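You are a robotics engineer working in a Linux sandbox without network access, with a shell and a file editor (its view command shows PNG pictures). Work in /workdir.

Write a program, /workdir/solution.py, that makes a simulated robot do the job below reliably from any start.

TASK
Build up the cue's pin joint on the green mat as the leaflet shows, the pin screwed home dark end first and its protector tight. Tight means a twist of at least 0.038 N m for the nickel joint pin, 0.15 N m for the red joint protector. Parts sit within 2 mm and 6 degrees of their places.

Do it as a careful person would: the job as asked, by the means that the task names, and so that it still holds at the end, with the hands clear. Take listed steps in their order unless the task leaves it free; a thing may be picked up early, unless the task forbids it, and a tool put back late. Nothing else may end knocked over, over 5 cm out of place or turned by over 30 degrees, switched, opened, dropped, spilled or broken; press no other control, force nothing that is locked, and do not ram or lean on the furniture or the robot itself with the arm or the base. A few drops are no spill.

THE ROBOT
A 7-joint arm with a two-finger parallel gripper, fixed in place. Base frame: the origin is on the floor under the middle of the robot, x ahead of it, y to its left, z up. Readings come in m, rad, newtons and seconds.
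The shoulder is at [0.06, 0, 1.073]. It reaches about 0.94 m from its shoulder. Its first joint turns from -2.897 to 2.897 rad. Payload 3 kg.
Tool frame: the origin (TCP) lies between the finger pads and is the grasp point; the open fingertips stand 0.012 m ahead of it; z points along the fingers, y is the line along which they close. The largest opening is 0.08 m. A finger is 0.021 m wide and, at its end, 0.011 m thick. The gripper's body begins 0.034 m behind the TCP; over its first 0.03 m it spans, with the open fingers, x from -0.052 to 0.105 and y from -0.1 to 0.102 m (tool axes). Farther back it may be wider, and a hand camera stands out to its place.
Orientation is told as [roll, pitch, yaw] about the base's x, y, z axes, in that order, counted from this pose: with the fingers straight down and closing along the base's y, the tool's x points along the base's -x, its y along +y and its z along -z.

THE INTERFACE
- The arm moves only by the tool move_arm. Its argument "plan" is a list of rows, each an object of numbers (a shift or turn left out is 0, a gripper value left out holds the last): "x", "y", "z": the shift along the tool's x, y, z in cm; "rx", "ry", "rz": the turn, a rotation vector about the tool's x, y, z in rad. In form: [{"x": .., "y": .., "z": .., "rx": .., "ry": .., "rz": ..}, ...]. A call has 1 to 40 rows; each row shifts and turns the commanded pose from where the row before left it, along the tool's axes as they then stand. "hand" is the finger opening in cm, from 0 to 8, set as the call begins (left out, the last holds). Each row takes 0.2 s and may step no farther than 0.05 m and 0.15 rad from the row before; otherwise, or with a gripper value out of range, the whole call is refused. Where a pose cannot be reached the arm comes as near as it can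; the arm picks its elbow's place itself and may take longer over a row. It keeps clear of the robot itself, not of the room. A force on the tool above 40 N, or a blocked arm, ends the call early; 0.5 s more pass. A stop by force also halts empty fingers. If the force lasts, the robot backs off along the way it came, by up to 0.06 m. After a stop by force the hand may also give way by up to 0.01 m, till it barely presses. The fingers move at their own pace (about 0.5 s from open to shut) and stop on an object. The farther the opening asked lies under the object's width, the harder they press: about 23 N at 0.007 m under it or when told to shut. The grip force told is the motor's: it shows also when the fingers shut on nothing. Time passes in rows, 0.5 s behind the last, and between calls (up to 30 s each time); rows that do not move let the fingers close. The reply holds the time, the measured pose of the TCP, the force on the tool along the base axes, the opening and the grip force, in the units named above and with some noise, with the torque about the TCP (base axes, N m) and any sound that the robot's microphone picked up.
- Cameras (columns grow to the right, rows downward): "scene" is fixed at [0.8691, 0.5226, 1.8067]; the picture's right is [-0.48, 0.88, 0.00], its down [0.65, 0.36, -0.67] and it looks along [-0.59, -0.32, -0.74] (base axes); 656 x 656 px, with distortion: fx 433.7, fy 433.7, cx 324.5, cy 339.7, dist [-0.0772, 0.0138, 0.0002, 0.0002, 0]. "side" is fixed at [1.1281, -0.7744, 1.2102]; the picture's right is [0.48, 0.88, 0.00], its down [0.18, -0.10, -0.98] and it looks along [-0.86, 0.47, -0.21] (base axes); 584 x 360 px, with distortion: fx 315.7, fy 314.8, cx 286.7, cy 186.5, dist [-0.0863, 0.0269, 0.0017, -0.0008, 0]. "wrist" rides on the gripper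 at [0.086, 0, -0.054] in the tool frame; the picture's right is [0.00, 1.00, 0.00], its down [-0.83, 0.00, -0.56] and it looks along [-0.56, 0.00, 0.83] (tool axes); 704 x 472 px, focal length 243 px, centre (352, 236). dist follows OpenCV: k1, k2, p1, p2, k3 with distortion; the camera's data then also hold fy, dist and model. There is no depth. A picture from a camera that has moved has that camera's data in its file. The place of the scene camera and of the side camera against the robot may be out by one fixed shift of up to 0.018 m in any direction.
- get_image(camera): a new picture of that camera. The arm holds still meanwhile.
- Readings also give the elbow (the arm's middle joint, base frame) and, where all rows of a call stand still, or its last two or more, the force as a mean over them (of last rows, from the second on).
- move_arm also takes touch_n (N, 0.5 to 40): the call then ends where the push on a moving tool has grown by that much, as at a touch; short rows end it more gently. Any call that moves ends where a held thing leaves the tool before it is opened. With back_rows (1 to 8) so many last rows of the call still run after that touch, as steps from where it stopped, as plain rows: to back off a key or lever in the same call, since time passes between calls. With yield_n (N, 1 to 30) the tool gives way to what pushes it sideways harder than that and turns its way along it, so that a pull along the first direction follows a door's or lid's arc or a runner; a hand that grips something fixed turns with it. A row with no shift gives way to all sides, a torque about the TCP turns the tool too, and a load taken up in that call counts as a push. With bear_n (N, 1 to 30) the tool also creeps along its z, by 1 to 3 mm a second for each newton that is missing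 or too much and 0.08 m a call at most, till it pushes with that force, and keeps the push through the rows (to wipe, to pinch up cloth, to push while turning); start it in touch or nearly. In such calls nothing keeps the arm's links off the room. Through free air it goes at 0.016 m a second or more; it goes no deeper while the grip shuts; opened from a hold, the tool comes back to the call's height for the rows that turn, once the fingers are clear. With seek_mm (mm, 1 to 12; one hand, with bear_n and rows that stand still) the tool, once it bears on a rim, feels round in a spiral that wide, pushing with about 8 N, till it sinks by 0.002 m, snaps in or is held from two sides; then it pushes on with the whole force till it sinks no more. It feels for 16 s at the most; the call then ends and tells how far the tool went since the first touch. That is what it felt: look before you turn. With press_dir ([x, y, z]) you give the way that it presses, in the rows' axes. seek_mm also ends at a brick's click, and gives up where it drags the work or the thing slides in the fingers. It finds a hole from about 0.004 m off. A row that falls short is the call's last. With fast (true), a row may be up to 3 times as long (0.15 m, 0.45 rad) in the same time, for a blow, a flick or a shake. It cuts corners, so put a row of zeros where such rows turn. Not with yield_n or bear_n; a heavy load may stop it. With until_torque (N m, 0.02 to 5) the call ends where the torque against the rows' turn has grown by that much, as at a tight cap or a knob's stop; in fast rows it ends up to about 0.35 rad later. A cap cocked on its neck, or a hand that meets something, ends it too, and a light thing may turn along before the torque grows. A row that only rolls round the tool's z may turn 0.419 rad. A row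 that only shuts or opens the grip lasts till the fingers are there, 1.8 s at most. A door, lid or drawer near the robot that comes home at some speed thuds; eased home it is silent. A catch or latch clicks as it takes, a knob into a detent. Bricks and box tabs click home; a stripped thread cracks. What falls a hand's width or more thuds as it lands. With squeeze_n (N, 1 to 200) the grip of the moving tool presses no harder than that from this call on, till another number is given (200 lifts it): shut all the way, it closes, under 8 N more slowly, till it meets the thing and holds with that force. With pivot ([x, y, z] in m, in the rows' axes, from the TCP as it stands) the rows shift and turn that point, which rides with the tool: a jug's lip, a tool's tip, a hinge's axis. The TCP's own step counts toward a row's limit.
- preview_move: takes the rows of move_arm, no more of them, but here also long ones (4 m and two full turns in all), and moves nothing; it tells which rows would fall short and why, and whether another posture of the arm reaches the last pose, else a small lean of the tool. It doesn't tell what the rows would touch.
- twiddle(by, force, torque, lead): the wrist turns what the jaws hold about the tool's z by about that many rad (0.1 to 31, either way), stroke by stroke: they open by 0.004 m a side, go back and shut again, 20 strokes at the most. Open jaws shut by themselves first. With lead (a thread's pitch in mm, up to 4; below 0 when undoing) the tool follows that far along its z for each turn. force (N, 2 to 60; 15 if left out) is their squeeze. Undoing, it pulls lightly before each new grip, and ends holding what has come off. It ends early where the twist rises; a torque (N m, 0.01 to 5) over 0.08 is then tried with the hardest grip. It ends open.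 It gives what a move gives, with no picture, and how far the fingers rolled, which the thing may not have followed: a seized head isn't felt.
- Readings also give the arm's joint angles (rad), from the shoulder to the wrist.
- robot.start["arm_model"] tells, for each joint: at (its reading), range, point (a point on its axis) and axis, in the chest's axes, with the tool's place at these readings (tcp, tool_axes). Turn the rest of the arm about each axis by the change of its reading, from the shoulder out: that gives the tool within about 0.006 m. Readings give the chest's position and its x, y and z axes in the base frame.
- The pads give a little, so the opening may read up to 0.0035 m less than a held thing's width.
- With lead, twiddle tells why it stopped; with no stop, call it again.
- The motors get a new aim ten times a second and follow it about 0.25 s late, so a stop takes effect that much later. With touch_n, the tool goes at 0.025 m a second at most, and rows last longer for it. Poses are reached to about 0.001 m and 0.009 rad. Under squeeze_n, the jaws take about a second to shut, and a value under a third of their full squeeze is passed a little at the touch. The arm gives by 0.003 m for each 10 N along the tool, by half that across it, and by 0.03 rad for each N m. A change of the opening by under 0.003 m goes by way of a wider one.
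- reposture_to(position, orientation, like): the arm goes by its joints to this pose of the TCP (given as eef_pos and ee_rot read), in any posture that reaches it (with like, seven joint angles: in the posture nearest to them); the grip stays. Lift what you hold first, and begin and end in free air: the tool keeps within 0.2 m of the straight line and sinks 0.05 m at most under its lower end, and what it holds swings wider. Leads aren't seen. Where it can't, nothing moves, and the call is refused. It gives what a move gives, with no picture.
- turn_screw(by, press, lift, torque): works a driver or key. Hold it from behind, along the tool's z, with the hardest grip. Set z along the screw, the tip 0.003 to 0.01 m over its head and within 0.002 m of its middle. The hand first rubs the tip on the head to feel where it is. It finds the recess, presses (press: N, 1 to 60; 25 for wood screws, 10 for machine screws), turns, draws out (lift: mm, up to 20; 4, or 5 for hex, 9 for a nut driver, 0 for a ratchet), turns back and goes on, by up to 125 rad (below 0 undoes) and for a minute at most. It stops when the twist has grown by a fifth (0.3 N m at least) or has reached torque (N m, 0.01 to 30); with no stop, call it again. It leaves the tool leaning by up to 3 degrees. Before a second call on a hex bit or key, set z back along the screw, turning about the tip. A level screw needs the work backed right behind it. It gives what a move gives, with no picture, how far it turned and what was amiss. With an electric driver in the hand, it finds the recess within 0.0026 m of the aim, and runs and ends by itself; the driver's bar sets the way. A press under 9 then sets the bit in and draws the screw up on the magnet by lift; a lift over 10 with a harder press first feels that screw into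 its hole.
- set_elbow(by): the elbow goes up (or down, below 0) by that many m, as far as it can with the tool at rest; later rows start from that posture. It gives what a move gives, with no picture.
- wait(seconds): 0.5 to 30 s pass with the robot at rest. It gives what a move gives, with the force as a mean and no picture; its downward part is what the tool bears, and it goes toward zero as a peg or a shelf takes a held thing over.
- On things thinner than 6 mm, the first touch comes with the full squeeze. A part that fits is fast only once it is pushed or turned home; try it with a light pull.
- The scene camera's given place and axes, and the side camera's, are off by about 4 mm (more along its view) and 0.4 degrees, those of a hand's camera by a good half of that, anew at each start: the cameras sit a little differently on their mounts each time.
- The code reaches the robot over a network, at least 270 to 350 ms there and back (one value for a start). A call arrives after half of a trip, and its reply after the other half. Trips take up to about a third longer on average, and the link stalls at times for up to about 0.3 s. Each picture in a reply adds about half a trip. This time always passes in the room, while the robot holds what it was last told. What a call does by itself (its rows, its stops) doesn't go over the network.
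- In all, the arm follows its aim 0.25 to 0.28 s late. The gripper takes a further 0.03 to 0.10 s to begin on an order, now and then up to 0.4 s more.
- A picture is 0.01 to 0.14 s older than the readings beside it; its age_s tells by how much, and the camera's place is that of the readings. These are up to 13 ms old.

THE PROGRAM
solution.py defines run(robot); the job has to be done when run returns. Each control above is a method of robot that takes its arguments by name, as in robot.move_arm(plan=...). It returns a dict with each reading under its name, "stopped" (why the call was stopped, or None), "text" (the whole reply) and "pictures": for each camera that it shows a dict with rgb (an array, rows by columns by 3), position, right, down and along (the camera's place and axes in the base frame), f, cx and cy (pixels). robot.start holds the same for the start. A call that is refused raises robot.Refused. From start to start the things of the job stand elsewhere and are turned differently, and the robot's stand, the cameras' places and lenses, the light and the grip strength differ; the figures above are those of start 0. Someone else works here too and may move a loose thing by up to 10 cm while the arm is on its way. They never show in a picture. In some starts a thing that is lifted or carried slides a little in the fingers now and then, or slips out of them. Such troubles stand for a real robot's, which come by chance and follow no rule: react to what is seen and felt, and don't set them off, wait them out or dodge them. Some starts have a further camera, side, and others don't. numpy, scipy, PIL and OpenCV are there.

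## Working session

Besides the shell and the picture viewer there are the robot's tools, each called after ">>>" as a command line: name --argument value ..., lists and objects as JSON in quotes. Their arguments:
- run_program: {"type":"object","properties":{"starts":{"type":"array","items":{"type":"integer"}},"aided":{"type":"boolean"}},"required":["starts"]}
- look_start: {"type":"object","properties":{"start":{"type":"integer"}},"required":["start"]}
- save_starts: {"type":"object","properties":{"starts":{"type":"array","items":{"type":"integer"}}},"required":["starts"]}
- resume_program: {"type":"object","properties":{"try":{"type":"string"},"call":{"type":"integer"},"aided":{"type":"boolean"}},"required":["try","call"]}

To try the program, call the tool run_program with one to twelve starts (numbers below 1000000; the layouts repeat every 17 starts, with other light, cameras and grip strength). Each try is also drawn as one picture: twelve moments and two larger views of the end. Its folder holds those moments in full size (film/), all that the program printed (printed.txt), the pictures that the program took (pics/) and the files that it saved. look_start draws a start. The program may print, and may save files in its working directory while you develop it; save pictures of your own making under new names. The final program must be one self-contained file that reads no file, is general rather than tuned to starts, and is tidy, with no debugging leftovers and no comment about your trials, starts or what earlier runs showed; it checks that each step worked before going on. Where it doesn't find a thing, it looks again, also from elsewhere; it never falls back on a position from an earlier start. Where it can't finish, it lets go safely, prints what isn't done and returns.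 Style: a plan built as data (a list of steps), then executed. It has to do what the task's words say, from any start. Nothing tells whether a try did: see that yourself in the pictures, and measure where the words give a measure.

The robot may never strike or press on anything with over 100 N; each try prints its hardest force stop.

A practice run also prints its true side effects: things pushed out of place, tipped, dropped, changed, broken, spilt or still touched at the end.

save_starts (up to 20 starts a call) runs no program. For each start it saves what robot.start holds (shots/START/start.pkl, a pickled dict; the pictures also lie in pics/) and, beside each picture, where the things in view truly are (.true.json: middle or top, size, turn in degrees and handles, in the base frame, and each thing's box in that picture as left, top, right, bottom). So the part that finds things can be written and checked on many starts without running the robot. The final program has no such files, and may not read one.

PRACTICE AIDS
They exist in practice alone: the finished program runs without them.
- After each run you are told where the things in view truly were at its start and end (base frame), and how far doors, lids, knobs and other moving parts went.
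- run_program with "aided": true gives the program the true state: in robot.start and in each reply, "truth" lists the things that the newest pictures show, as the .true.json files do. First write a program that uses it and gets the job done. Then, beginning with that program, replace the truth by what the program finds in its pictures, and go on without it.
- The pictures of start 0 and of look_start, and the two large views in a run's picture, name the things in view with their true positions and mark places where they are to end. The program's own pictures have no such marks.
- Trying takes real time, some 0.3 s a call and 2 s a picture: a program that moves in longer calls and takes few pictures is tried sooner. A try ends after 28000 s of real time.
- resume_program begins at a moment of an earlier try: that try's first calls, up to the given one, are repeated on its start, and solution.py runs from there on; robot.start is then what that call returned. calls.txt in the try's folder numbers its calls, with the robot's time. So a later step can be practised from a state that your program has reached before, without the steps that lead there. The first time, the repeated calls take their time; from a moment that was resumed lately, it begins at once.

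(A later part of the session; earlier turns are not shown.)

```bash
cd /workdir && cat src/h_job.py
```

```text
# --------------------------------------------------------------------------
# The job
# --------------------------------------------------------------------------

@dataclass(frozen=True)
class Fit:
    """Heights of a part's foot over the bench: where it meets the cue, where it comes to rest, where it belongs."""
    meets: float
    rests: float
    home: float
    torque: float = 0.0


THREAD_PITCH, THREAD_TRAVEL = 2.54, 10.2 * MM
PIN_HOME = 44 * MM
FITS = {
    BLACK: Fit(CUE_HEIGHT, SHOULDER_HEIGHT, SHOULDER_HEIGHT),
    PURPLE: Fit(CUE_HEIGHT, SHOULDER_HEIGHT + 4 * MM, SHOULDER_HEIGHT + 4 * MM),
    BRASS: Fit(CUE_HEIGHT, SHOULDER_HEIGHT + 10 * MM, SHOULDER_HEIGHT + 10 * MM),
    COLLAR: Fit(CUE_HEIGHT, SHOULDER_HEIGHT + 14 * MM, SHOULDER_HEIGHT + 14 * MM),
    PIN: Fit(CUE_HEIGHT, PIN_HOME + THREAD_TRAVEL, PIN_HOME, 0.06),
    PROTECTOR: Fit(PIN_HOME + PIN.length + 2 * MM, CUE_HEIGHT + 1 * MM + THREAD_TRAVEL, CUE_HEIGHT + 1 * MM, 0.2),
}

CHANGED = 0.135

# Camera places (x, y, height) and yaws in the station's frame, counted from its y axis.
SURVEY = [((0.16, 0.0, 0.26), 2.1), ((0.13, -0.25, 0.25), 0.25), ((0.0, -0.17, 0.25), 0.0),
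          ((-0.13, -0.25, 0.25), -0.25), ((-0.16, 0.0, 0.26), -2.0)]

# Offsets, along and across the camera's view, at which a part is offered to the cue, in rounds.
OFFERS = MM * np.array([[(0, 0), (0, 0), (0, 0), (-1, 0), (1, 0)],
                        [(0, 0), (-2, 0), (2, 0), (0, 1), (0, -1)],
                        [(0, 0), (-3, 0), (3, 0), (-4.5, 0), (4.5, 0)]])


class Job:
    """The steps of the job, and what they know between them."""

    def __init__(self, robot):
        self.arm = Arm(robot)
        self.start_pictures = robot.start["pictures"]
        self.station = self.bench = self.tone = self.cue = None
        self.surveys, self.candidates = 0, {}
        self.fitted = []
        self.tried = {}
        self.grasp = self.held = None
        self.cue_view = self.screw_height = None

    # ---- getting about

    def on_cue(self, height):
        return self.cue + height * UP

    def cruise_height(self, pose):
        """A height at which the hand, so turned, and what it holds pass over everything."""
        points = hand_points(FULL_OPENING)
        if self.held:
            points = np.concatenate([points, self.held.skin()])
        on_cue = [shape for shape in self.tried if not (self.held and shape is self.held.shape)]
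        tallest = max([0.09] + [FITS[shape].rests + shape.length for shape in on_cue])
        lean = np.hypot(*pose.axes[:2, 2])
        return self.station.origin[2] + max(tallest + 0.02 - np.min(points @ pose.axes[2]), 0.13 + 0.04 * lean)

    def drawn_in(self, pose, far_edge):
        """A pose moved, if need be, over the mat and well into the arm's reach."""
        place = self.station.to_world(np.clip(self.station.to_local(pose.origin),
                                              (-0.15, -0.26, 0), (0.15, far_edge, 1)))
        ray = (place - SHOULDER) * [1, 1, 0]
        return Frame(place - unit(ray) * max(0.0, np.linalg.norm(ray) - 0.76), pose.axes)

    def way_to(self, goal):
        """Poses that lead up and across to above a goal, turning only over the middle of the mat."""
        ends = self.arm.aim, goal
        height = max(map(self.cruise_height, ends))
        way = [pose.at_height(max(height, pose.origin[2])) for pose in ends]
        if np.linalg.norm(rotation_between(ends[0].axes, goal.axes)) > 0.3:
            leaning = min(-pose.axes[2, 2] for pose in ends) < 0.9
            way[1:1] = [self.drawn_in(pose, -0.08 if leaning else 0.0) for pose in way]
        return way

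    def reachable(self, goal):
        return self.arm.can_reach(*self.way_to(goal), goal)

    def travel(self, goal):
        self.arm.go(*self.way_to(goal))
        self.approach(goal)

    def approach(self, goal):
        """Go straight to a pose, gently, with nothing to be touched on the way."""
        if np.linalg.norm(goal.origin - self.arm.aim.origin) > 2 * MM and self.arm.feel_toward(goal, 3, 4 * MM):
            raise Trouble("the hand met something on its way down")

    def rise(self):
        aim = self.arm.aim
        self.arm.go(aim.at_height(max(self.cruise_height(aim), aim.origin[2])), step=0.012)

    def room_about(self, place, shape, with_cue):
        things = self.bench.others(shape)
        if with_cue:
            things += [self.as_fitted(SHAFT, CLAMP.height), self.as_fitted(TENON, SHOULDER_HEIGHT)]
            things += [self.as_fitted(fitted, FITS[fitted].home) for fitted in self.fitted]
        return Room(self.bench, things, place)

    def as_fitted(self, shape, foot_height):
        return Thing(shape, self.on_cue(foot_height + shape.length / 2), UP)

    # ---- looking

    def look(self):
        view, hand = self.arm.look()
        if self.tone is not None:
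            view.balance(self.tone)
        return view, hand

    def look_from(self, camera, yaw):
        axes = hand_axes(yaw)
        pose = self.drawn_in(Frame(camera - axes @ self.arm.mount.origin, axes), 0.0)
        self.arm.go(*self.way_to(pose))
        return self.look()[0]

    def look_round(self, point, turns):
        """Close views of a point on the bench from several sides."""
        above = np.append(point[:2], self.station.origin[2] + 0.19)
        yaws = bearing_of(point) + np.array(turns)
        return [self.look_from(above - 0.11 * heading(yaw), yaw) for yaw in yaws]

    def find_work_place(self):
        """Find the mat and the clamp from high up, first where the start's pictures show the mat."""
        start = self.arm.pose
        height = start.origin[2] - 0.3
        guesses = [rough_mat(View(picture), height) for picture in self.start_pictures.values()]
        targets = [guess[0] for guess in guesses if guess][:1]
        targets += [SHOULDER * [1, 1, 0] + 0.55 * heading(bearing_of(start.origin) + swing) + (height + 0.12) * UP
                    for swing in (0.0, 0.8, 1.6, 0.8, 0.0, -0.8, -1.6)]
        for _ in range(10):
            if not targets:
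                break
            target = targets.pop(0)
            yaw = bearing_of(target)
            over = Frame(target - 0.09 * heading(yaw), hand_axes(yaw)).at_height(max(start.origin[2], target[2] + 0.33))
            pictures = []
            for side in (-0.07, 0.0, 0.07):
                self.arm.go(over.shifted(side * over.axes[:, 1]))
                pictures.append(self.arm.shoot())
            views = [View(picture) for picture in pictures]
            rough = rough_mat(views[1], height)
            self.station = rough and find_station(views, *rough)
            if self.station:
                return self.arm.calibrate(pictures)
            if rough and np.linalg.norm(rough[0] - target) > 0.05:
                targets.insert(0, rough[0])
        raise Trouble("the green mat with the clamp is not to be seen")

    def survey(self):
        """Look over the mat from five sides, each time from other places, and find the board and the loose parts."""
        self.arm.set_fingers(FULL_OPENING)
        self.tone = None
        aside = 0.035 * heading(2.4 * self.surveys) * (self.surveys > 0)
        self.surveys += 1
        views = [self.look_from(self.station.to_world(camera + aside), self.station.yaw + np.pi / 2 + yaw)
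                 for camera, yaw in SURVEY]
        if self.cue is None:
            self.station = refine_station(views, self.station, 2 * MM)
        self.tone = mat_tone(views, self.station)
        for view in views:
            view.balance(self.tone)
        board = find_board(views[1:] + views[:1], self.station)
        if board is None:
            raise Trouble("the parts board is not to be seen")
        self.bench = Bench(self.station, board, leaflet_foot(views, self.station))
        round_places = self.bench.round_places(views, 12)
        self.candidates = {}
        for shape in (PROTECTOR, COLLAR, PURPLE, BLACK, BRASS, PIN):
            if shape not in self.fitted:
                self.candidates[shape] = self.bench.candidates(views, shape, round_places)
                self.bench.parts.update({shape: thing for thing in self.candidates[shape][:1]})
        if self.cue is None:
            self.cue = find_cue(views + self.look_round(self.station.origin, (-0.6, 1.4, 0.4)), self.station)
            self.cue_view = self.look_at_cue()

    def sides_of(self, thing):
        """Turns from which to look at a part: at its ends and its side, or from two new sides if it is upright."""
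        if tilt_of(thing.axis) < 0.01:
            return np.array([-0.5, 1.1]) + (1.1, 0.0, -1.1, 2.0)[self.surveys % 4]
        end_on = (np.arctan2(thing.axis[1], thing.axis[0]) - bearing_of(thing.centre) + 2.36) % np.pi - 2.36
        return np.clip(end_on + np.arange(3) * np.pi / 2, -1.9, 3.4)

    def inspect(self, shape):
        """Look closely at what the survey took for a part, and return the part."""
        if shape not in self.candidates:
            self.survey()
        candidates = self.candidates.pop(shape)
        best = max(map(self.bench.rating, candidates), default=0.0)
        for thing in candidates:
            if self.bench.rating(thing) < max(best - 0.1, 0.3):
                break
            views = self.look_round(thing.centre, self.sides_of(thing))
            thing = self.bench.settle(views, thing)
            if self.bench.rating(thing) > (FOUND_SCORE if shape is PIN else SURE_SCORE):
                self.bench.parts[shape] = foot_first(views, thing)
                return self.bench.parts[shape]
        raise Trouble(f"the {shape.name} is not to be seen")

    def cue_shift(self, view):
        """How far from its known place a view shows the cue."""
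        things = [self.as_fitted(shape, FITS[shape].home).reshaped(CLOSE_UP[shape])
                  for shape in self.fitted if shape not in SCREWED][-2:]
        things += [self.as_fitted(SHAFT, CLAMP.height)]
        things += [self.as_fitted(TENON, SHOULDER_HEIGHT)] * (COLLAR not in self.fitted)
        edges = [tube_edges(thing.shape, thing.centre[None], thing.axis[None], view.camera.origin) for thing in things]
        edges.append(placed_edges(CLAMP.edges(3 * MM), np.append(self.cue, self.station.yaw)[None]))
        points, steps = (np.concatenate(both, 1) for both in zip(*edges))
        return fit_edges([view], lambda shifts, _: (points + shifts[:, None], steps),
                         np.zeros(3), [1.5 * MM, 1.5 * MM, 1 * MM])[0]

    def look_at_cue(self):
        """A view of the cue, always from the same place, with its camera set right by the cue."""
        view, = self.look_round(self.cue, [0.4])
        view.camera = view.camera.shifted(-self.cue_shift(view))
        return view

    def sees_screw(self, shape, height):
        """Whether a screwed part stands on the cue, near a height; notes how high its foot is."""
        views = self.look_round(self.cue, (-0.2, 0.9))
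        seen = refit(views, self.as_fitted(shape, height), [0.5 * MM, 0.5 * MM, 5 * MM, 0, 0], blurs=(2.0, 1.0, 0))
        self.screw_height = seen.foot[2] - self.cue[2]
        return seen.score > FOUND_SCORE

    def has_arrived(self, shape):
        """Whether a part is seen at rest on the cue: a tube shows by the change where its top belongs."""
        fit = FITS[shape]
        if shape in SCREWED:
            return self.sees_screw(shape, fit.rests) and self.screw_height < fit.rests + 5 * MM
        view = self.look_at_cue()
        angles = bearing_of(self.cue) + 0.4 + np.pi + np.linspace(-1.8, 1.8, 25)
        face = self.on_cue(fit.home + shape.length) + 9.7 * MM * np.array([heading(angle) for angle in angles])
        change, exposure = (view.read(view.tone, points)[0] - self.cue_view.read(self.cue_view.tone, points)[0]
                            for points in (face, self.station.to_world(CLAMP.top_points(6 * MM))))
        if np.mean(np.linalg.norm((change - np.median(exposure, 0)) * [0.4, 1, 1], axis=-1)) < CHANGED:
            return False
        self.cue_view = view
        return True

    # ---- handling

    def check_hold(self):
        if not self.arm.holds(self.grasp.width):
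            raise Trouble(f"the {self.held.shape.name} has slipped out")

    def tried_at(self, thing):
        """The grasps already tried on a part where it now is."""
        return [grasp for grasp in self.tried.setdefault(thing.shape, [])
                if np.linalg.norm(grasp.pose.origin - thing.centre) < 0.025]

    def choose_grasp(self, thing):
        """The best way to take a part, preferring one not yet tried, or None."""
        grasps = [*grasps_for(thing, self.bench), *grasps_for(thing, self.bench, makeshift=True)]
        for grasp, other in product(grasps, self.tried_at(thing)):
            grasp.cost += 4 * MM * (np.linalg.norm(rotation_between(grasp.pose.axes, other.pose.axes)) < 0.3)
        return self.room_about(thing.centre, thing.shape, with_cue=True).best(grasps, self.reachable)

    def choose_slide(self, thing):
        """A way to lay the shut fingertips on a part, and a shift that takes it into the open."""
        room = self.room_about(thing.centre, thing.shape, with_cue=True)
        for press, shift in product(room.ranked(presses_for(thing))[:40], room.free_slides(thing)):
            room_at_end = room.clearance(replace(press, pose=press.pose.shifted(shift)))
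            if room_at_end >= min(room.clearance(press), 3 * MM) and self.reachable(press.pose):
                return press, shift
        raise Trouble(f"the hand has no room at the {thing.shape.name}")

    def slide_out(self, thing):
        """Draw a cornered part over the mat with the fingertips."""
        press, shift = self.choose_slide(thing)
        self.tried[thing.shape].append(press)
        self.arm.set_fingers(0.0)
        self.travel(press.pose.shifted(6 * MM * UP))
        if not self.arm.feel_toward(press.pose.shifted(-3 * MM * UP), 1.5, 0.35 * MM):
            raise Trouble(f"the {thing.shape.name} is no longer where it was")
        self.arm.press(3, 4)
        self.arm.press(3, 20, shift)
        self.rise()
        self.expect(replace(thing, centre=thing.centre + shift))
        self.arm.set_fingers(FULL_OPENING)

    def pick(self, thing, grasp):
        """Take a part. A last look on the way down may be blocked, so it counts only at the first try there."""
        shape, first_try = thing.shape, not self.tried_at(thing)
        self.tried[shape].append(grasp)
        self.arm.set_fingers(grasp.opening)
        self.travel(grasp.pose.shifted(0.03 * UP))
        if first_try:
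            seen = refit([self.look()[0]], thing, [2 * MM, 2 * MM, 0, 0, 0])
            if seen.score < FOUND_SCORE - 0.05 or np.linalg.norm(seen.centre - thing.centre) > 4 * MM:
                raise Trouble(f"the {shape.name} is no longer where it was")
        self.approach(grasp.pose.shifted(4 * MM * grasp.low * UP))
        if grasp.low and not self.arm.touch_down(grasp.pose):
            raise Trouble(f"the fingertips do not get down beside the {shape.name}")
        self.arm.set_fingers(0.0)
        if not self.arm.holds(grasp.width):
            self.arm.set_fingers(grasp.opening)
            raise Trouble(f"the fingers did not get the {shape.name}")
        self.grasp, self.held = grasp, centred(thing.within(grasp.pose))
        if shape not in SCREWED and self.held.axis[2] > 0:
            self.held.axis = -self.held.axis
        self.draw_from_under(thing)
        self.rise()
        del self.bench.parts[shape]

    def draw_from_under(self, thing):
        """Slide a held part clear of any other that rests on it."""
        for other in self.bench.others(thing.shape):
            offset = other.centre - thing.centre
            overlap = thing.shape.radius + other.shape.radius - np.hypot(*offset[:2])
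            if overlap > 1 * MM and offset[2] > 2 * MM:
                self.arm.feel_toward(self.arm.aim.shifted(-unit(offset * [1, 1, 0]) * (overlap + 4 * MM)), 4, 1 * MM)

    def better_place(self):
        """A pose in which to put the held part on the mat so that it can be taken well."""
        for spot in free_spots(self.bench)[:24:4]:
            room = self.room_about(spot, self.held.shape, with_cue=True)
            poses = [resting_pose(self.held, self.grasp.width, turn(yaw * UP) @ self.grasp.pose.axes, spot)
                     for yaw in np.arange(12) * np.pi / 6]
            for option in room.ranked(replace(self.grasp, pose=pose, cost=awkwardness(pose)) for pose in poses):
                thing = self.held.out_of(option.pose)
                if (not thing.lying or room.ranked(grasps_for(thing, self.bench))) and self.reachable(option.pose):
                    return option.pose
        raise Trouble("the mat has no free spot")

    def set_down(self):
        """Put the held part on a free spot of the mat; the pin goes back into its holder if it came from there."""
        thing = self.held.out_of(self.grasp.pose)
        pose = self.grasp.pose if thing.shape is PIN and not thing.lying else self.better_place()
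        self.arm.go(*self.way_to(pose))
        if not self.arm.feel_toward(pose.shifted(4 * MM * UP), 3, 4 * MM):
            self.arm.touch_down(pose)
        self.expect(self.held.out_of(pose))
        self.release(self.grasp.opening)

    def expect(self, thing):
        """Note where a part that the hand has moved should come to rest."""
        axis = unit(thing.axis * [1, 1, 0]) if thing.lying else UP
        self.candidates[thing.shape] = [Thing(thing.shape, self.bench.grounded(thing.shape, thing.centre, axis), axis, 1)]

    def fetch(self, shape):
        """Get a part into the fingers, moving it into the open first where it cannot be taken well."""
        for _ in range(4):
            thing = self.inspect(shape)
            grasp = self.choose_grasp(thing)
            slides = not thing.lying and shape not in SCREWED
            if slides and (grasp is None or len(self.tried_at(thing)) == 3):
                self.slide_out(thing)
                continue
            if grasp is None:
                raise Trouble(f"the hand has no room at the {shape.name}")
            self.pick(thing, grasp)
            if not grasp.makeshift:
                return
            self.set_down()
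        raise Trouble(f"the {shape.name} cannot be taken well")

    def release(self, opening):
        self.arm.set_fingers(opening)
        self.grasp = self.held = None
        self.rise()

    def measure_held(self):
        """See how the held part sits in the fingers, its axis being upright."""
        shape = self.held.shape
        view, hand = self.look()
        self.check_hold()
        expected = self.held.out_of(hand).reshaped(CLOSE_UP[shape])
        kept, slid = (refit([view], expected, [2.5 * MM, 2.5 * MM, depth, 0, 0], blurs=(1.5, 0.7, 0))
                      for depth in (0, 3 * MM))
        seen = slid if slid.score > kept.score + 0.05 else kept
        self.held = centred(seen.reshaped(shape).within(hand))

    def learn_from_miss(self):
        """With the held part resting on the cue's end, see where the hand and the part truly are."""
        view, hand = self.look()
        held = self.held.out_of(hand)
        view.hide(replace(held, shape=replace(held.shape, radius=held.shape.radius + 2 * MM)).skin())
        shift = self.cue_shift(view)
        ray = unit(held.foot - view.camera.origin)
        gap = self.cue[2] + shift[2] + FITS[held.shape].meets - held.foot[2]
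        slide = np.clip(gap * ray[2] / (ray[2] ** 2 + 0.03), -8 * MM, 8 * MM)
        self.held = centred(replace(held, centre=held.centre + slide * ray).within(hand))
        self.arm.aim = hand.shifted(-shift)

    def foot_height(self):
        return self.held.out_of(self.arm.pose).foot[2] - self.cue[2]

    def sink(self, force, rests, yield_n):
        """Let the held part go down under a light push for as long as it will."""
        while True:
            before = self.foot_height()
            self.arm.press(force, 10, yield_n=yield_n)
            self.check_hold()
            if self.foot_height() > before - 1.5 * MM or self.foot_height() < rests + 1 * MM:
                return

    def offer(self, yaw, offset):
        """Offer the held part to the cue at an offset; tells whether it went on."""
        fit = FITS[self.held.shape]
        pose = upright_pose(self.held, yaw, self.on_cue(fit.meets) + turn(yaw * UP) @ np.append(offset, 0.0))
        self.arm.go(pose.at_height(self.arm.aim.origin[2]))
        self.arm.feel_toward(pose.shifted(-9 * MM * UP), 1.5, 1.5 * MM)
        self.sink(2, fit.rests, 1)
        if self.foot_height() < fit.meets - 7 * MM:
            return True
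        lift = 7 * MM + max(0.0, fit.meets - self.foot_height())
        self.learn_from_miss()
        self.arm.go(self.arm.aim.shifted(lift * UP), step=0.004)
        return False

    def insert(self):
        """Bring the held part to the cue and let it down as far as it goes without turning."""
        shape = self.held.shape
        fit, opening = FITS[shape], 2 * shape.radius + 10 * MM
        seat = self.on_cue(fit.rests)
        poses = [upright_pose(self.held, yaw, seat) for yaw in self.station.yaw + np.arange(24) * np.pi / 12]
        room = self.room_about(seat, shape, with_cue=False)
        best = room.best([Grasp(pose, 0.0, opening, awkwardness(pose)) for pose in poses], self.reachable)
        if best is None:
            raise Trouble("the hand has no room at the cue")
        yaw = best.pose.yaw
        askew = shape.thin and tilt_of(self.held.out_of(self.grasp.pose).axis) > 0.1
        for offsets in OFFERS[:1] if askew else OFFERS:
            self.arm.go(*self.way_to(upright_pose(self.held, yaw, self.on_cue(fit.meets + 0.03))))
            self.measure_held()
            self.approach(upright_pose(self.held, yaw, self.on_cue(fit.meets + 0.012)))
            if any(self.offer(yaw, offset) for offset in offsets):
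                break
        else:
            raise Trouble(f"the {shape.name} does not go on")
        for force in (2, 4, 8):
            if self.foot_height() > fit.rests + 2 * MM:
                self.sink(force, fit.rests, 1.5)
        if self.foot_height() > fit.rests + 6 * MM:
            raise Trouble(f"the {shape.name} sticks")
        self.release(opening)

    def put_on(self, shape):
        """Take a part to the cue, unless it got there at an earlier attempt, and see that it is on."""
        if not (self.tried.get(shape) and self.has_arrived(shape)):
            self.fetch(shape)
            self.insert()
            if not self.has_arrived(shape):
                raise Trouble(f"the {shape.name} is not seen on the cue")
        self.fitted.append(shape)
        self.bench.parts.pop(shape, None)

    def take_hold(self, shape):
        """Grip a screwed part on the cue from above, letting it centre the hand."""
        spot = self.on_cue(self.screw_height + shape.length / 2 + (28 * MM if shape is PIN else 3 * MM))
        self.arm.set_fingers(2 * shape.radius + 16 * MM)
        self.travel(Frame(spot, hand_axes(bearing_of(spot) + YAW_MIDDLE)))
        self.arm.call("move_arm", plan=[{}] * 10, hand=0, yield_n=1.5)
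        if not self.arm.holds(2 * shape.radius):
            raise Trouble(f"the fingers did not get the {shape.name}")

    def confirm_home(self, shape):
        self.arm.set_fingers(2 * shape.radius + 16 * MM)
        self.rise()
        if not self.sees_screw(shape, FITS[shape].home + 2 * MM) or self.screw_height > FITS[shape].home + 2 * MM:
            raise Trouble(f"the {shape.name} is not seen to be home")

    def screw_home(self, shape):
        self.take_hold(shape)
        for _ in range(3):
            if self.arm.call("twiddle", by=15, force=15, torque=FITS[shape].torque, lead=THREAD_PITCH):
                break
        self.confirm_home(shape)

    def tighten(self, shape):
        """Turn a part that is home until the wrist feels the twist asked for."""
        self.take_hold(shape)
        stopped = self.arm.call("move_arm", plan=[{"rz": 0.02}] * 40, until_torque=FITS[shape].torque)
        self.confirm_home(shape)
        if "torque" not in (stopped or ""):
            raise Trouble(f"the {shape.name} does not take the twist")

    def withdraw(self):
        clear = self.drawn_in(self.arm.aim, -0.12)
        self.arm.go(*self.way_to(clear.at_height(self.station.origin[2] + 0.25)))

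    def let_go(self):
        """Put down what the hand holds, lift the empty hand and forget where the parts were."""
        self.candidates = {}
        if self.held and self.arm.holds(self.grasp.width):
            self.rise()
            self.set_down()
        elif self.station:
            self.release(self.arm.opening + 10 * MM * (self.arm.opening < 0.03))


PLAN = [
    ("find the green mat", Job.find_work_place),
    ("find the parts", Job.survey),
    ("put on the black joint ring", Job.put_on, BLACK),
    ("put on the purple stitch ring", Job.put_on, PURPLE),
    ("put on the brass joint ring", Job.put_on, BRASS),
    ("put on the cream collar", Job.put_on, COLLAR),
    ("put in the pin, dark end first", Job.put_on, PIN),
    ("screw the pin home", Job.screw_home, PIN),
    ("tighten the pin", Job.tighten, PIN),
    ("put on the protector", Job.put_on, PROTECTOR),
    ("screw the protector home", Job.screw_home, PROTECTOR),
    ("tighten the protector", Job.tighten, PROTECTOR),
    ("take the hand away", Job.withdraw),
]
ATTEMPTS = 7


def attempt(robot, label, action, *arguments):
    """Run an action; tells whether it worked."""
    try:
        action(*arguments)
    except (Trouble, robot.Refused, ValueError) as trouble:
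        print(f"{label}: {trouble}")
        return False
    return True


def run(robot):
    job = Job(robot)
    for number, (label, action, *arguments) in enumerate(PLAN):
        for _ in range(ATTEMPTS):
            if attempt(robot, label, action, job, *arguments):
                break
            any(attempt(robot, "let go", job.let_go) for _ in range(3))
        else:
            print("Not done: " + "; ".join(step[0] for step in PLAN[number:]))
            return
    print("The pin joint is built.")
```

```bash
cd /workdir && cat src/d_scene.py src/e_parts.py
```

```text
# --------------------------------------------------------------------------
# The work place. Its frame lies on the bench under the cue, y away from the robot.
# --------------------------------------------------------------------------

@dataclass(frozen=True)
class Block:
    """A box that stands on the bench, about its frame's y offset."""
    half_x: float
    half_y: float
    height: float
    y: float = 0.0

    def edges(self, spacing, grown=0.0):
        """The outline of the top."""
        x, y = self.half_x + grown, self.half_y + grown
        corners = np.array([(-x, -y, 0), (x, -y, 0), (x, y, 0), (-x, y, 0)]) + (0, self.y, self.height)
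        return straight_edges(np.stack([corners, np.roll(corners, 1, 0)], 1), spacing)

    def bands(self, spacing, offsets):
        return np.concatenate([self.edges(spacing, offset)[0] for offset in offsets])

    def top_points(self, spacing):
        x, y = np.meshgrid(*[np.linspace(-half, half, int(2 * half / spacing) + 2) for half in (self.half_x, self.half_y)])
        return np.column_stack([x.ravel(), y.ravel() + self.y, np.full(x.size, self.height)])

    def skin(self, spacing=4 * MM):
        """Points on the top and the walls."""
        walls = [self.edges(spacing)[0] - drop * UP for drop in np.arange(8 * MM, self.height - 4 * MM, 8 * MM)]
        return np.concatenate([self.top_points(spacing), *walls])

    def covers(self, points, margin=0.0):
        return ((np.abs(points[..., 0]) < self.half_x + margin)
                & (np.abs(points[..., 1] - self.y) < self.half_y + margin))


MAT = Block(181.6 * MM, 189.6 * MM, 0.0, -53.4 * MM)
CLAMP = Block(52.3 * MM, 30.2 * MM, 27.3 * MM)
CLAMP_BOLTS = np.array(list(product((-44, -40, -36, 36, 40, 44), [-35.5], (10, 18)))) * MM
BOARD = Block(162 * MM, 32 * MM, 10 * MM)
PEG_PLACES = np.array([-135, -81, -27, 27, 81, 135]) * MM
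HOLDER_PLACE = 81 * MM
SHOULDER_HEIGHT = 52 * MM
CUE_HEIGHT = 82 * MM
BAND_OFFSETS = np.array([3, 9, 20]) * MM


def rough_mat(view, height):
    """Middle and heading (up to a quarter turn) of the green mat in one picture, or None."""
    step = 4 * MM
    line = np.arange(-1.2, 1.2, step)
    rows = [view.read(view.green, np.column_stack(np.broadcast_arrays(line, y, height))) for y in line]
    green, seen = map(np.array, zip(*rows))
    mask = cv2.morphologyEx(((green > 0.5) & seen).astype(np.uint8), cv2.MORPH_OPEN, np.ones((2, 2)))
    _, labels, stats, _ = cv2.connectedComponentsWithStats(mask)
    mask[stats[labels, cv2.CC_STAT_AREA] * step ** 2 < 0.004] = 0
    mask = cv2.morphologyEx(mask, cv2.MORPH_CLOSE, np.ones((21, 21)))
    patches = cv2.findContours(mask, cv2.RETR_EXTERNAL, cv2.CHAIN_APPROX_SIMPLE)[0]
    for patch in sorted(patches, key=cv2.contourArea, reverse=True):
        middle, sides, degrees = cv2.minAreaRect(patch)
        if min(sides) * step < MAT.half_x:
            continue
        scale = (MAT.half_x + MAT.half_y) / (np.mean(sides) * step)
        point = np.append(np.array(middle) * step - 1.2, height)
        point = view.camera.origin + scale * (point - view.camera.origin)
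        square = max(sides) < 1.5 * min(sides) and cv2.contourArea(patch) > 0.5 * np.prod(sides)
        if square and 0.6 < scale < 1.5 and np.hypot(*point[:2]) < 1.0:
            return point, np.radians(degrees)
    return None


def find_station(views, middle, yaw):
    """Pose of the work place from the outlines of the mat and the clamp, or None."""
    green = np.concatenate([MAT.bands(0.05, -BAND_OFFSETS), CLAMP.bands(0.02, BAND_OFFSETS + 4 * MM)])
    other = np.concatenate([MAT.bands(0.05, BAND_OFFSETS), CLAMP.bands(0.02, -BAND_OFFSETS)])

    def score(poses):
        region = placed(green, poses), placed(other, poses)
        return contrast(views, lambda view: view.green, lambda view: region)

    turns = yaw + np.arange(4) * np.pi / 2
    tries = [search(score, np.append(middle - MAT.y * heading(angle + np.pi / 2), angle), [0.02, 0.02, 0.02, 0.04])
             for angle in turns]
    pose, best = max(tries, key=lambda found: found[1])
    return refine_station(views, level_frame(pose[:3], pose[3]), 3 * MM) if best > 0.5 else None


def refine_station(views, station, spread):
    edges = [np.concatenate(both) for both in zip(MAT.edges(0.015), CLAMP.edges(0.005))]
    pose, _ = fit_edges(views, lambda poses, view: placed_edges(edges, poses),
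                        np.append(station.origin, station.yaw), [spread] * 3 + [3 * spread])
    return level_frame(pose[:3], pose[3])


def find_cue(views, station):
    """The point on the bench under the cue's axis, from the outline of its tenon."""
    middle = (CUE_HEIGHT - TENON.length / 2) * UP

    def edges_at(centres, view):
        return tube_edges(TENON, centres, np.tile(UP, (len(centres), 1)), view.camera.origin)

    centre, _ = fit_edges(views, edges_at, station.origin + middle, [1.5 * MM, 1.5 * MM, 0.5 * MM])
    return np.append(centre[:2], (centre[2] - middle[2] + station.origin[2]) / 2)


def mat_tone(views, station):
    points = station.to_world(MAT.bands(0.01, [-0.03, -0.06, -0.09]))
    samples = []
    for view in views:
        green, seen = view.read(view.green, points)
        samples.append(view.read(view.tone, points)[0][seen & (green > 0.9)])
    return np.median(np.concatenate(samples), 0)


def leaflet_foot(views, station):
    """A line (its x and y values) that the leaflet's foot keeps behind, from how far back the mat shows."""
    x, y = np.meshgrid(np.linspace(-0.17, 0.17, 18), np.arange(0.035, MAT.y + MAT.half_y, 0.005))
    points = station.to_world(np.stack([x, y, 0 * x], -1))
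    readings = [view.read(view.green, points) for view in views]
    depths = np.where(sum(seen & (green > 0.7) for green, seen in readings) > 1, y, y[0]).max(0)
    return np.r_[-0.45, x[0], 0.45], np.r_[depths[0] - 0.1, depths, depths[-1] - 0.1]


def find_board(views, station):
    """Pose of the parts board, or None."""
    wood, other = BOARD.bands(0.03, -BAND_OFFSETS[:2]), BOARD.bands(0.03, BAND_OFFSETS[:2] + 3 * MM)

    def score(poses):
        region = placed(wood, poses), placed(other, poses)
        return contrast(views[:3], lambda view: view.like(WOOD), lambda view: region)

    x, y, yaw = np.meshgrid(np.arange(-0.15, 0.151, 0.03), np.arange(-0.27, 0.1, 0.012), np.arange(-0.6, 0.61, 0.1))
    poses = np.column_stack([station.to_world(np.column_stack([x.flat, y.flat, 0 * x.ravel()])),
                             station.yaw + yaw.ravel()])
    pose, best = search(score, poses[np.argmax(score(poses))], [0.02, 0.02, 1e-6, 0.04])
    if best < 0.25:
        return None
    edges = BOARD.edges(0.008)
    pose, _ = fit_edges(views, lambda poses, view: placed_edges(edges, poses), pose, [3 * MM, 3 * MM, 1e-6, 0.01])
    return level_frame(pose[:3], pose[3])


# --------------------------------------------------------------------------
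# Finding the parts
# --------------------------------------------------------------------------

FOUND_SCORE, SURE_SCORE = 0.38, 0.44


def colour_score(views, colour, shape, centres, axes):
    """How well tubes of a shape show the colour of a (possibly other) shape."""
    return np.maximum(0, contrast(views, lambda view: view.like(colour),
                                  lambda view: tube_region(shape, centres, axes, view.camera.origin)))


def match_score(views, shape, centres, axes, blur=0):
    """How well tubes suit the views, in outline and in colour."""
    shown = edge_score(views, lambda view: tube_edges(shape, centres, axes, view.camera.origin), blur)
    return shown + 0.2 * np.sqrt(colour_score(views, shape, shape, centres, axes))


def scored(views, shape, centre, axis):
    """A thing with its match score, lowered for a ring of another ring's colour or a pin with no dark end."""
    pose = shape, centre[None], axis[None]
    thing = Thing(shape, centre, axis, match_score(views, *pose)[0])
    if shape.thin:
        own, *rivals = (colour_score(views, colour, *pose)[0] for colour in (shape, BLACK, PURPLE, BRASS))
        thing.score -= 0.25 * (max(own, *rivals) - own) / (max(own, *rivals) + 0.02)
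    elif shape is PIN and thing.lying:
        thing.score -= 0.4 * np.clip(0.7 - max(footness(views, thing, way) for way in (axis, -axis)), 0, 0.7)
    return thing


def refit(views, thing, spread, blurs=(1.0, 0)):
    """The thing at its best match nearby; spread is that of x, y, z and the two ways of tipping."""
    change, spread = np.zeros(5), np.maximum(spread, 1e-9)
    for stage, blur in enumerate(blurs):
        def score(changes):
            return (match_score(views, thing.shape, *varied(thing, changes), blur)
                    - 0.003 * np.sum((changes / spread) ** 2, -1))
        change, _ = search(score, change, spread * 0.4 ** stage, rounds=7, count=96)
    centres, axes = varied(thing, change[None])
    return scored(views, thing.shape, centres[0], axes[0])


def brightness(views, points, percentiles):
    """Percentiles of the brightness of points wherever they are seen."""
    readings = [view.read(view.tone, points) for view in views]
    values = [tone[0] for tones_read, seen in readings for tone in tones_read[seen]]
    return np.percentile(values or [np.nan], percentiles)


def footness(views, thing, way):
    """How much one end looks like the foot: the pin's is dark up to a bright band, the protector's shows a bore."""
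    end = thing.centre + way * thing.shape.length / 2
    if thing.shape is PIN:
        tip, band = (brightness(views, end - np.outer(np.linspace(*span, 7) * MM, way), 50)
                     for span in ((4, 17), (25, 34)))
        return np.nan_to_num(band - tip)
    grid = np.mgrid[-5:6, -5:6].reshape(2, -1).T
    face = end + MM * grid[np.hypot(*grid.T) < 5.9] @ np.array(across(way))
    dark, light = brightness([view for view in views if unit(view.camera.origin - end) @ way > 0.2], face, (10, 75))
    return np.nan_to_num(light - dark, nan=0.16)


def foot_first(views, thing):
    """The thing with its axis pointing away from the end that is, or must be, below."""
    if thing.lying and thing.shape in SCREWED:
        turned = footness(views, thing, thing.axis) > footness(views, thing, -thing.axis)
    else:
        turned = thing.axis[2] < 0
    return replace(thing, axis=-thing.axis) if turned else thing


def ring_response(views, points, step):
    """For a level grid of points: how clearly a circle of the rings' size shows about each."""
    x, y = step * np.mgrid[-10:11, -10:11][::-1]
    radius = np.hypot(x, y) + 1e-9
    band = np.exp(-0.5 * ((radius - BRASS.radius + 1 * MM) / (1.5 * MM)) ** 2) / radius ** 2
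    kernels = band * (x * x - y * y), band * 2 * x * y
    total = 0.0
    for view in views:
        tone, seen = view.read(view.tone, points)
        xx, yy, xy = np.moveaxis(grain(tone) * seen[..., None], -1, 0)
        total = total + cv2.filter2D(xx - yy, -1, kernels[0]) + cv2.filter2D(2 * xy, -1, kernels[1])
    return total / len(views) / np.sum(band * radius ** 2)


class Bench:
    """What is known of the work place: the station, the parts board, the leaflet and the loose parts."""

    STEP = 1.5 * MM
    GRID = np.stack(np.meshgrid(np.arange(-0.30, 0.30, STEP), np.arange(-0.27, 0.12, STEP), [0.0]), -1)[:, :, 0]

    def __init__(self, station, board, leaflet):
        self.station, self.board, self.leaflet = station, board, leaflet
        self.parts = {}

    def others(self, shape):
        return [thing for thing in self.parts.values() if thing.shape is not shape]

    def floor(self, points):
        """Height of the surface under points."""
        on_board = BOARD.covers(self.board.to_local(points))
        on_clamp = CLAMP.covers(self.station.to_local(points))
        return self.station.origin[2] + BOARD.height * on_board + CLAMP.height * on_clamp

    def grounded(self, shape, centres, axes):
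        """Centres raised or lowered until the tubes' undersides touch the surface."""
        downhill = unit(axes * axes[..., 2:] - UP) * (np.abs(axes[..., 2:]) < 0.999)
        undersides = [centres + shape.radius * downhill + share * shape.length * axes
                      for share in np.linspace(-0.5, 0.5, 2 + int(shape.length / (10 * MM)))]
        return centres + UP * np.max([self.floor(points) - points[..., 2] for points in undersides], 0)[..., None]

    def rating(self, thing):
        """A thing's score, less something for a pose in which it would hardly rest."""
        tilt = tilt_of(thing.axis)
        gap = abs(thing.centre - self.grounded(thing.shape, thing.centre, thing.axis))[2]
        propped = BOARD.covers(self.board.to_local(thing.centre), 15 * MM) or any(
            np.linalg.norm(thing.centre - other.centre) < 26 * MM for other in self.others(thing.shape))
        if thing.lying:
            doubt = 0.2 if thing.shape.thin else 0.0 if tilt > 1.56 else 0.03
        else:
            doubt = 0.0 if tilt < 0.01 else 0.03 if propped else 0.2
        return thing.score - doubt - 20 * max(0.0, gap - 3 * MM)

    def settle(self, views, thing):
        """Fit a thing freely, and again as standing or lying level if it nearly does."""
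        if thing.shape is PIN and not thing.lying:
            return refit(views, thing, [1.5 * MM, 1.5 * MM, 0, 0, 0])
        fits = [refit(views, thing, [2.5 * MM, 2.5 * MM, 2 * MM, 0.15, 0.15])]
        centre, tilt = fits[0].centre, tilt_of(fits[0].axis)
        if not 0.3 < tilt < 1.3:
            axis = unit(fits[0].axis * [1, 1, 0]) if tilt > 1 else UP
            level = Thing(thing.shape, self.grounded(thing.shape, centre, axis), axis)
            level = refit(views, level, [2 * MM, 2 * MM, 1 * MM, 0.08 * (tilt > 1), 0])
            level = replace(level, centre=self.grounded(thing.shape, level.centre, level.axis))
            fits = [level] + fits * (0.1 < tilt < 1.5)
        return max(fits, key=self.rating)

    def peaks(self, response, count):
        """The places on the bench where a response on the grid is highest."""
        places = []
        for _ in range(count):
            place = self.GRID[np.unravel_index(np.argmax(response), response.shape)]
            places.append(self.station.to_world(place))
            response = np.where(np.linalg.norm(self.GRID - place, axis=-1) < 0.018, -np.inf, response)
        return places

    def coloured_places(self, views, shape, heights, count):
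        """Places about the mat where, at one of some heights in mm, the shape's colour gathers in all the views."""
        distance = self.STEP * np.hypot(*np.mgrid[-13:14, -13:14])
        inside = (distance < shape.radius + 1 * MM) & (distance > shape.bore - 3 * MM)
        outside = distance > shape.radius + 5 * MM
        responses = []
        for height in heights:
            points = self.station.to_world(self.GRID + height * MM * UP)
            values, seen = np.array([view.read(view.like(shape), points) for view in views]).swapaxes(0, 1)
            agreed = (np.sum(np.sqrt(values) * seen, 0) / (seen.sum(0) + 0.5)) ** 2
            within, around = (cv2.filter2D(agreed, -1, mask / mask.sum()) for mask in (inside, outside))
            responses.append((within - around) / (around + 0.03))
        return self.peaks(np.max(responses, 0), count)

    def round_places(self, views, count):
        """Places about the mat where something round and flat lies, whatever its colour."""
        points = self.station.to_world(self.GRID)
        points[..., 2] = self.floor(points) + 3 * MM
        return self.peaks(ring_response(views, points, self.STEP), count)

    def likely_pose(self, views, shape, place, tilts):
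        """The best pose of a shape near a place, at one of the given tilts."""
        count, step, reach = (1, 1.5, 6) if max(tilts) == 0 else (8, 3, 6) if max(tilts) < 1 else (15, 3, 6)
        slides = [0.0]
        if shape is PIN and count > 1:
            count, reach, slides = 40, 0, np.linspace(-0.4, 0.4, 9) * PIN.length
        shifts = np.mgrid[-reach:reach + 0.1:step, -reach:reach + 0.1:step, 0:1].reshape(3, -1).T * MM
        axes = [np.cos(tilt) * UP + np.sin(tilt) * heading(self.board.yaw + 2 * np.pi * k / count)
                for tilt in tilts for k in range(count)]
        poses = np.array([(place + shift + slide * axis, axis) for axis, shift, slide in product(axes, shifts, slides)])
        centres, axes = self.grounded(shape, poses[:, 0], poses[:, 1]), poses[:, 1]
        best = np.argmax(match_score(views, shape, centres, axes, blur=0.6 if reach else 1.5))
        return scored(views, shape, centres[best], axes[best])

    def candidates(self, views, shape, round_places):
        """Matches for a shape that are none of the other known parts, the best first."""
        def ranked(things):
            sure = [other for other in self.others(shape) if other.score > SURE_SCORE]
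            free = [thing for thing in things if not any(other.contains(thing.centre) for other in sure)]
            return sorted(free, key=self.rating, reverse=True)

        if shape is PIN:
            holder = self.board.to_world([HOLDER_PLACE, 0, BOARD.height + PIN.length / 2])
            standing = self.settle(views, Thing(PIN, holder, UP))
            if standing.score > FOUND_SCORE:
                return [standing]
            ways = [[np.pi / 2], [1.1, 1.25, 1.4]]
        else:
            ways = [[0.0], [0.5, 0.8]] + [[np.pi / 2]] * (not shape.thin)
        tries = list(product(self.coloured_places(views, shape, (4, 9, 14, 20), 6), ways))
        upright = round_places if shape.thin else self.coloured_places(views, shape, (35, 50, 65, 80), 2)
        tries += [(place, [0.0]) for place in upright]
        poses = [self.likely_pose(views, shape, place, tilts) for place, tilts in tries]
        return ranked(self.settle(views, pose) for pose in ranked(poses)[:4])
```

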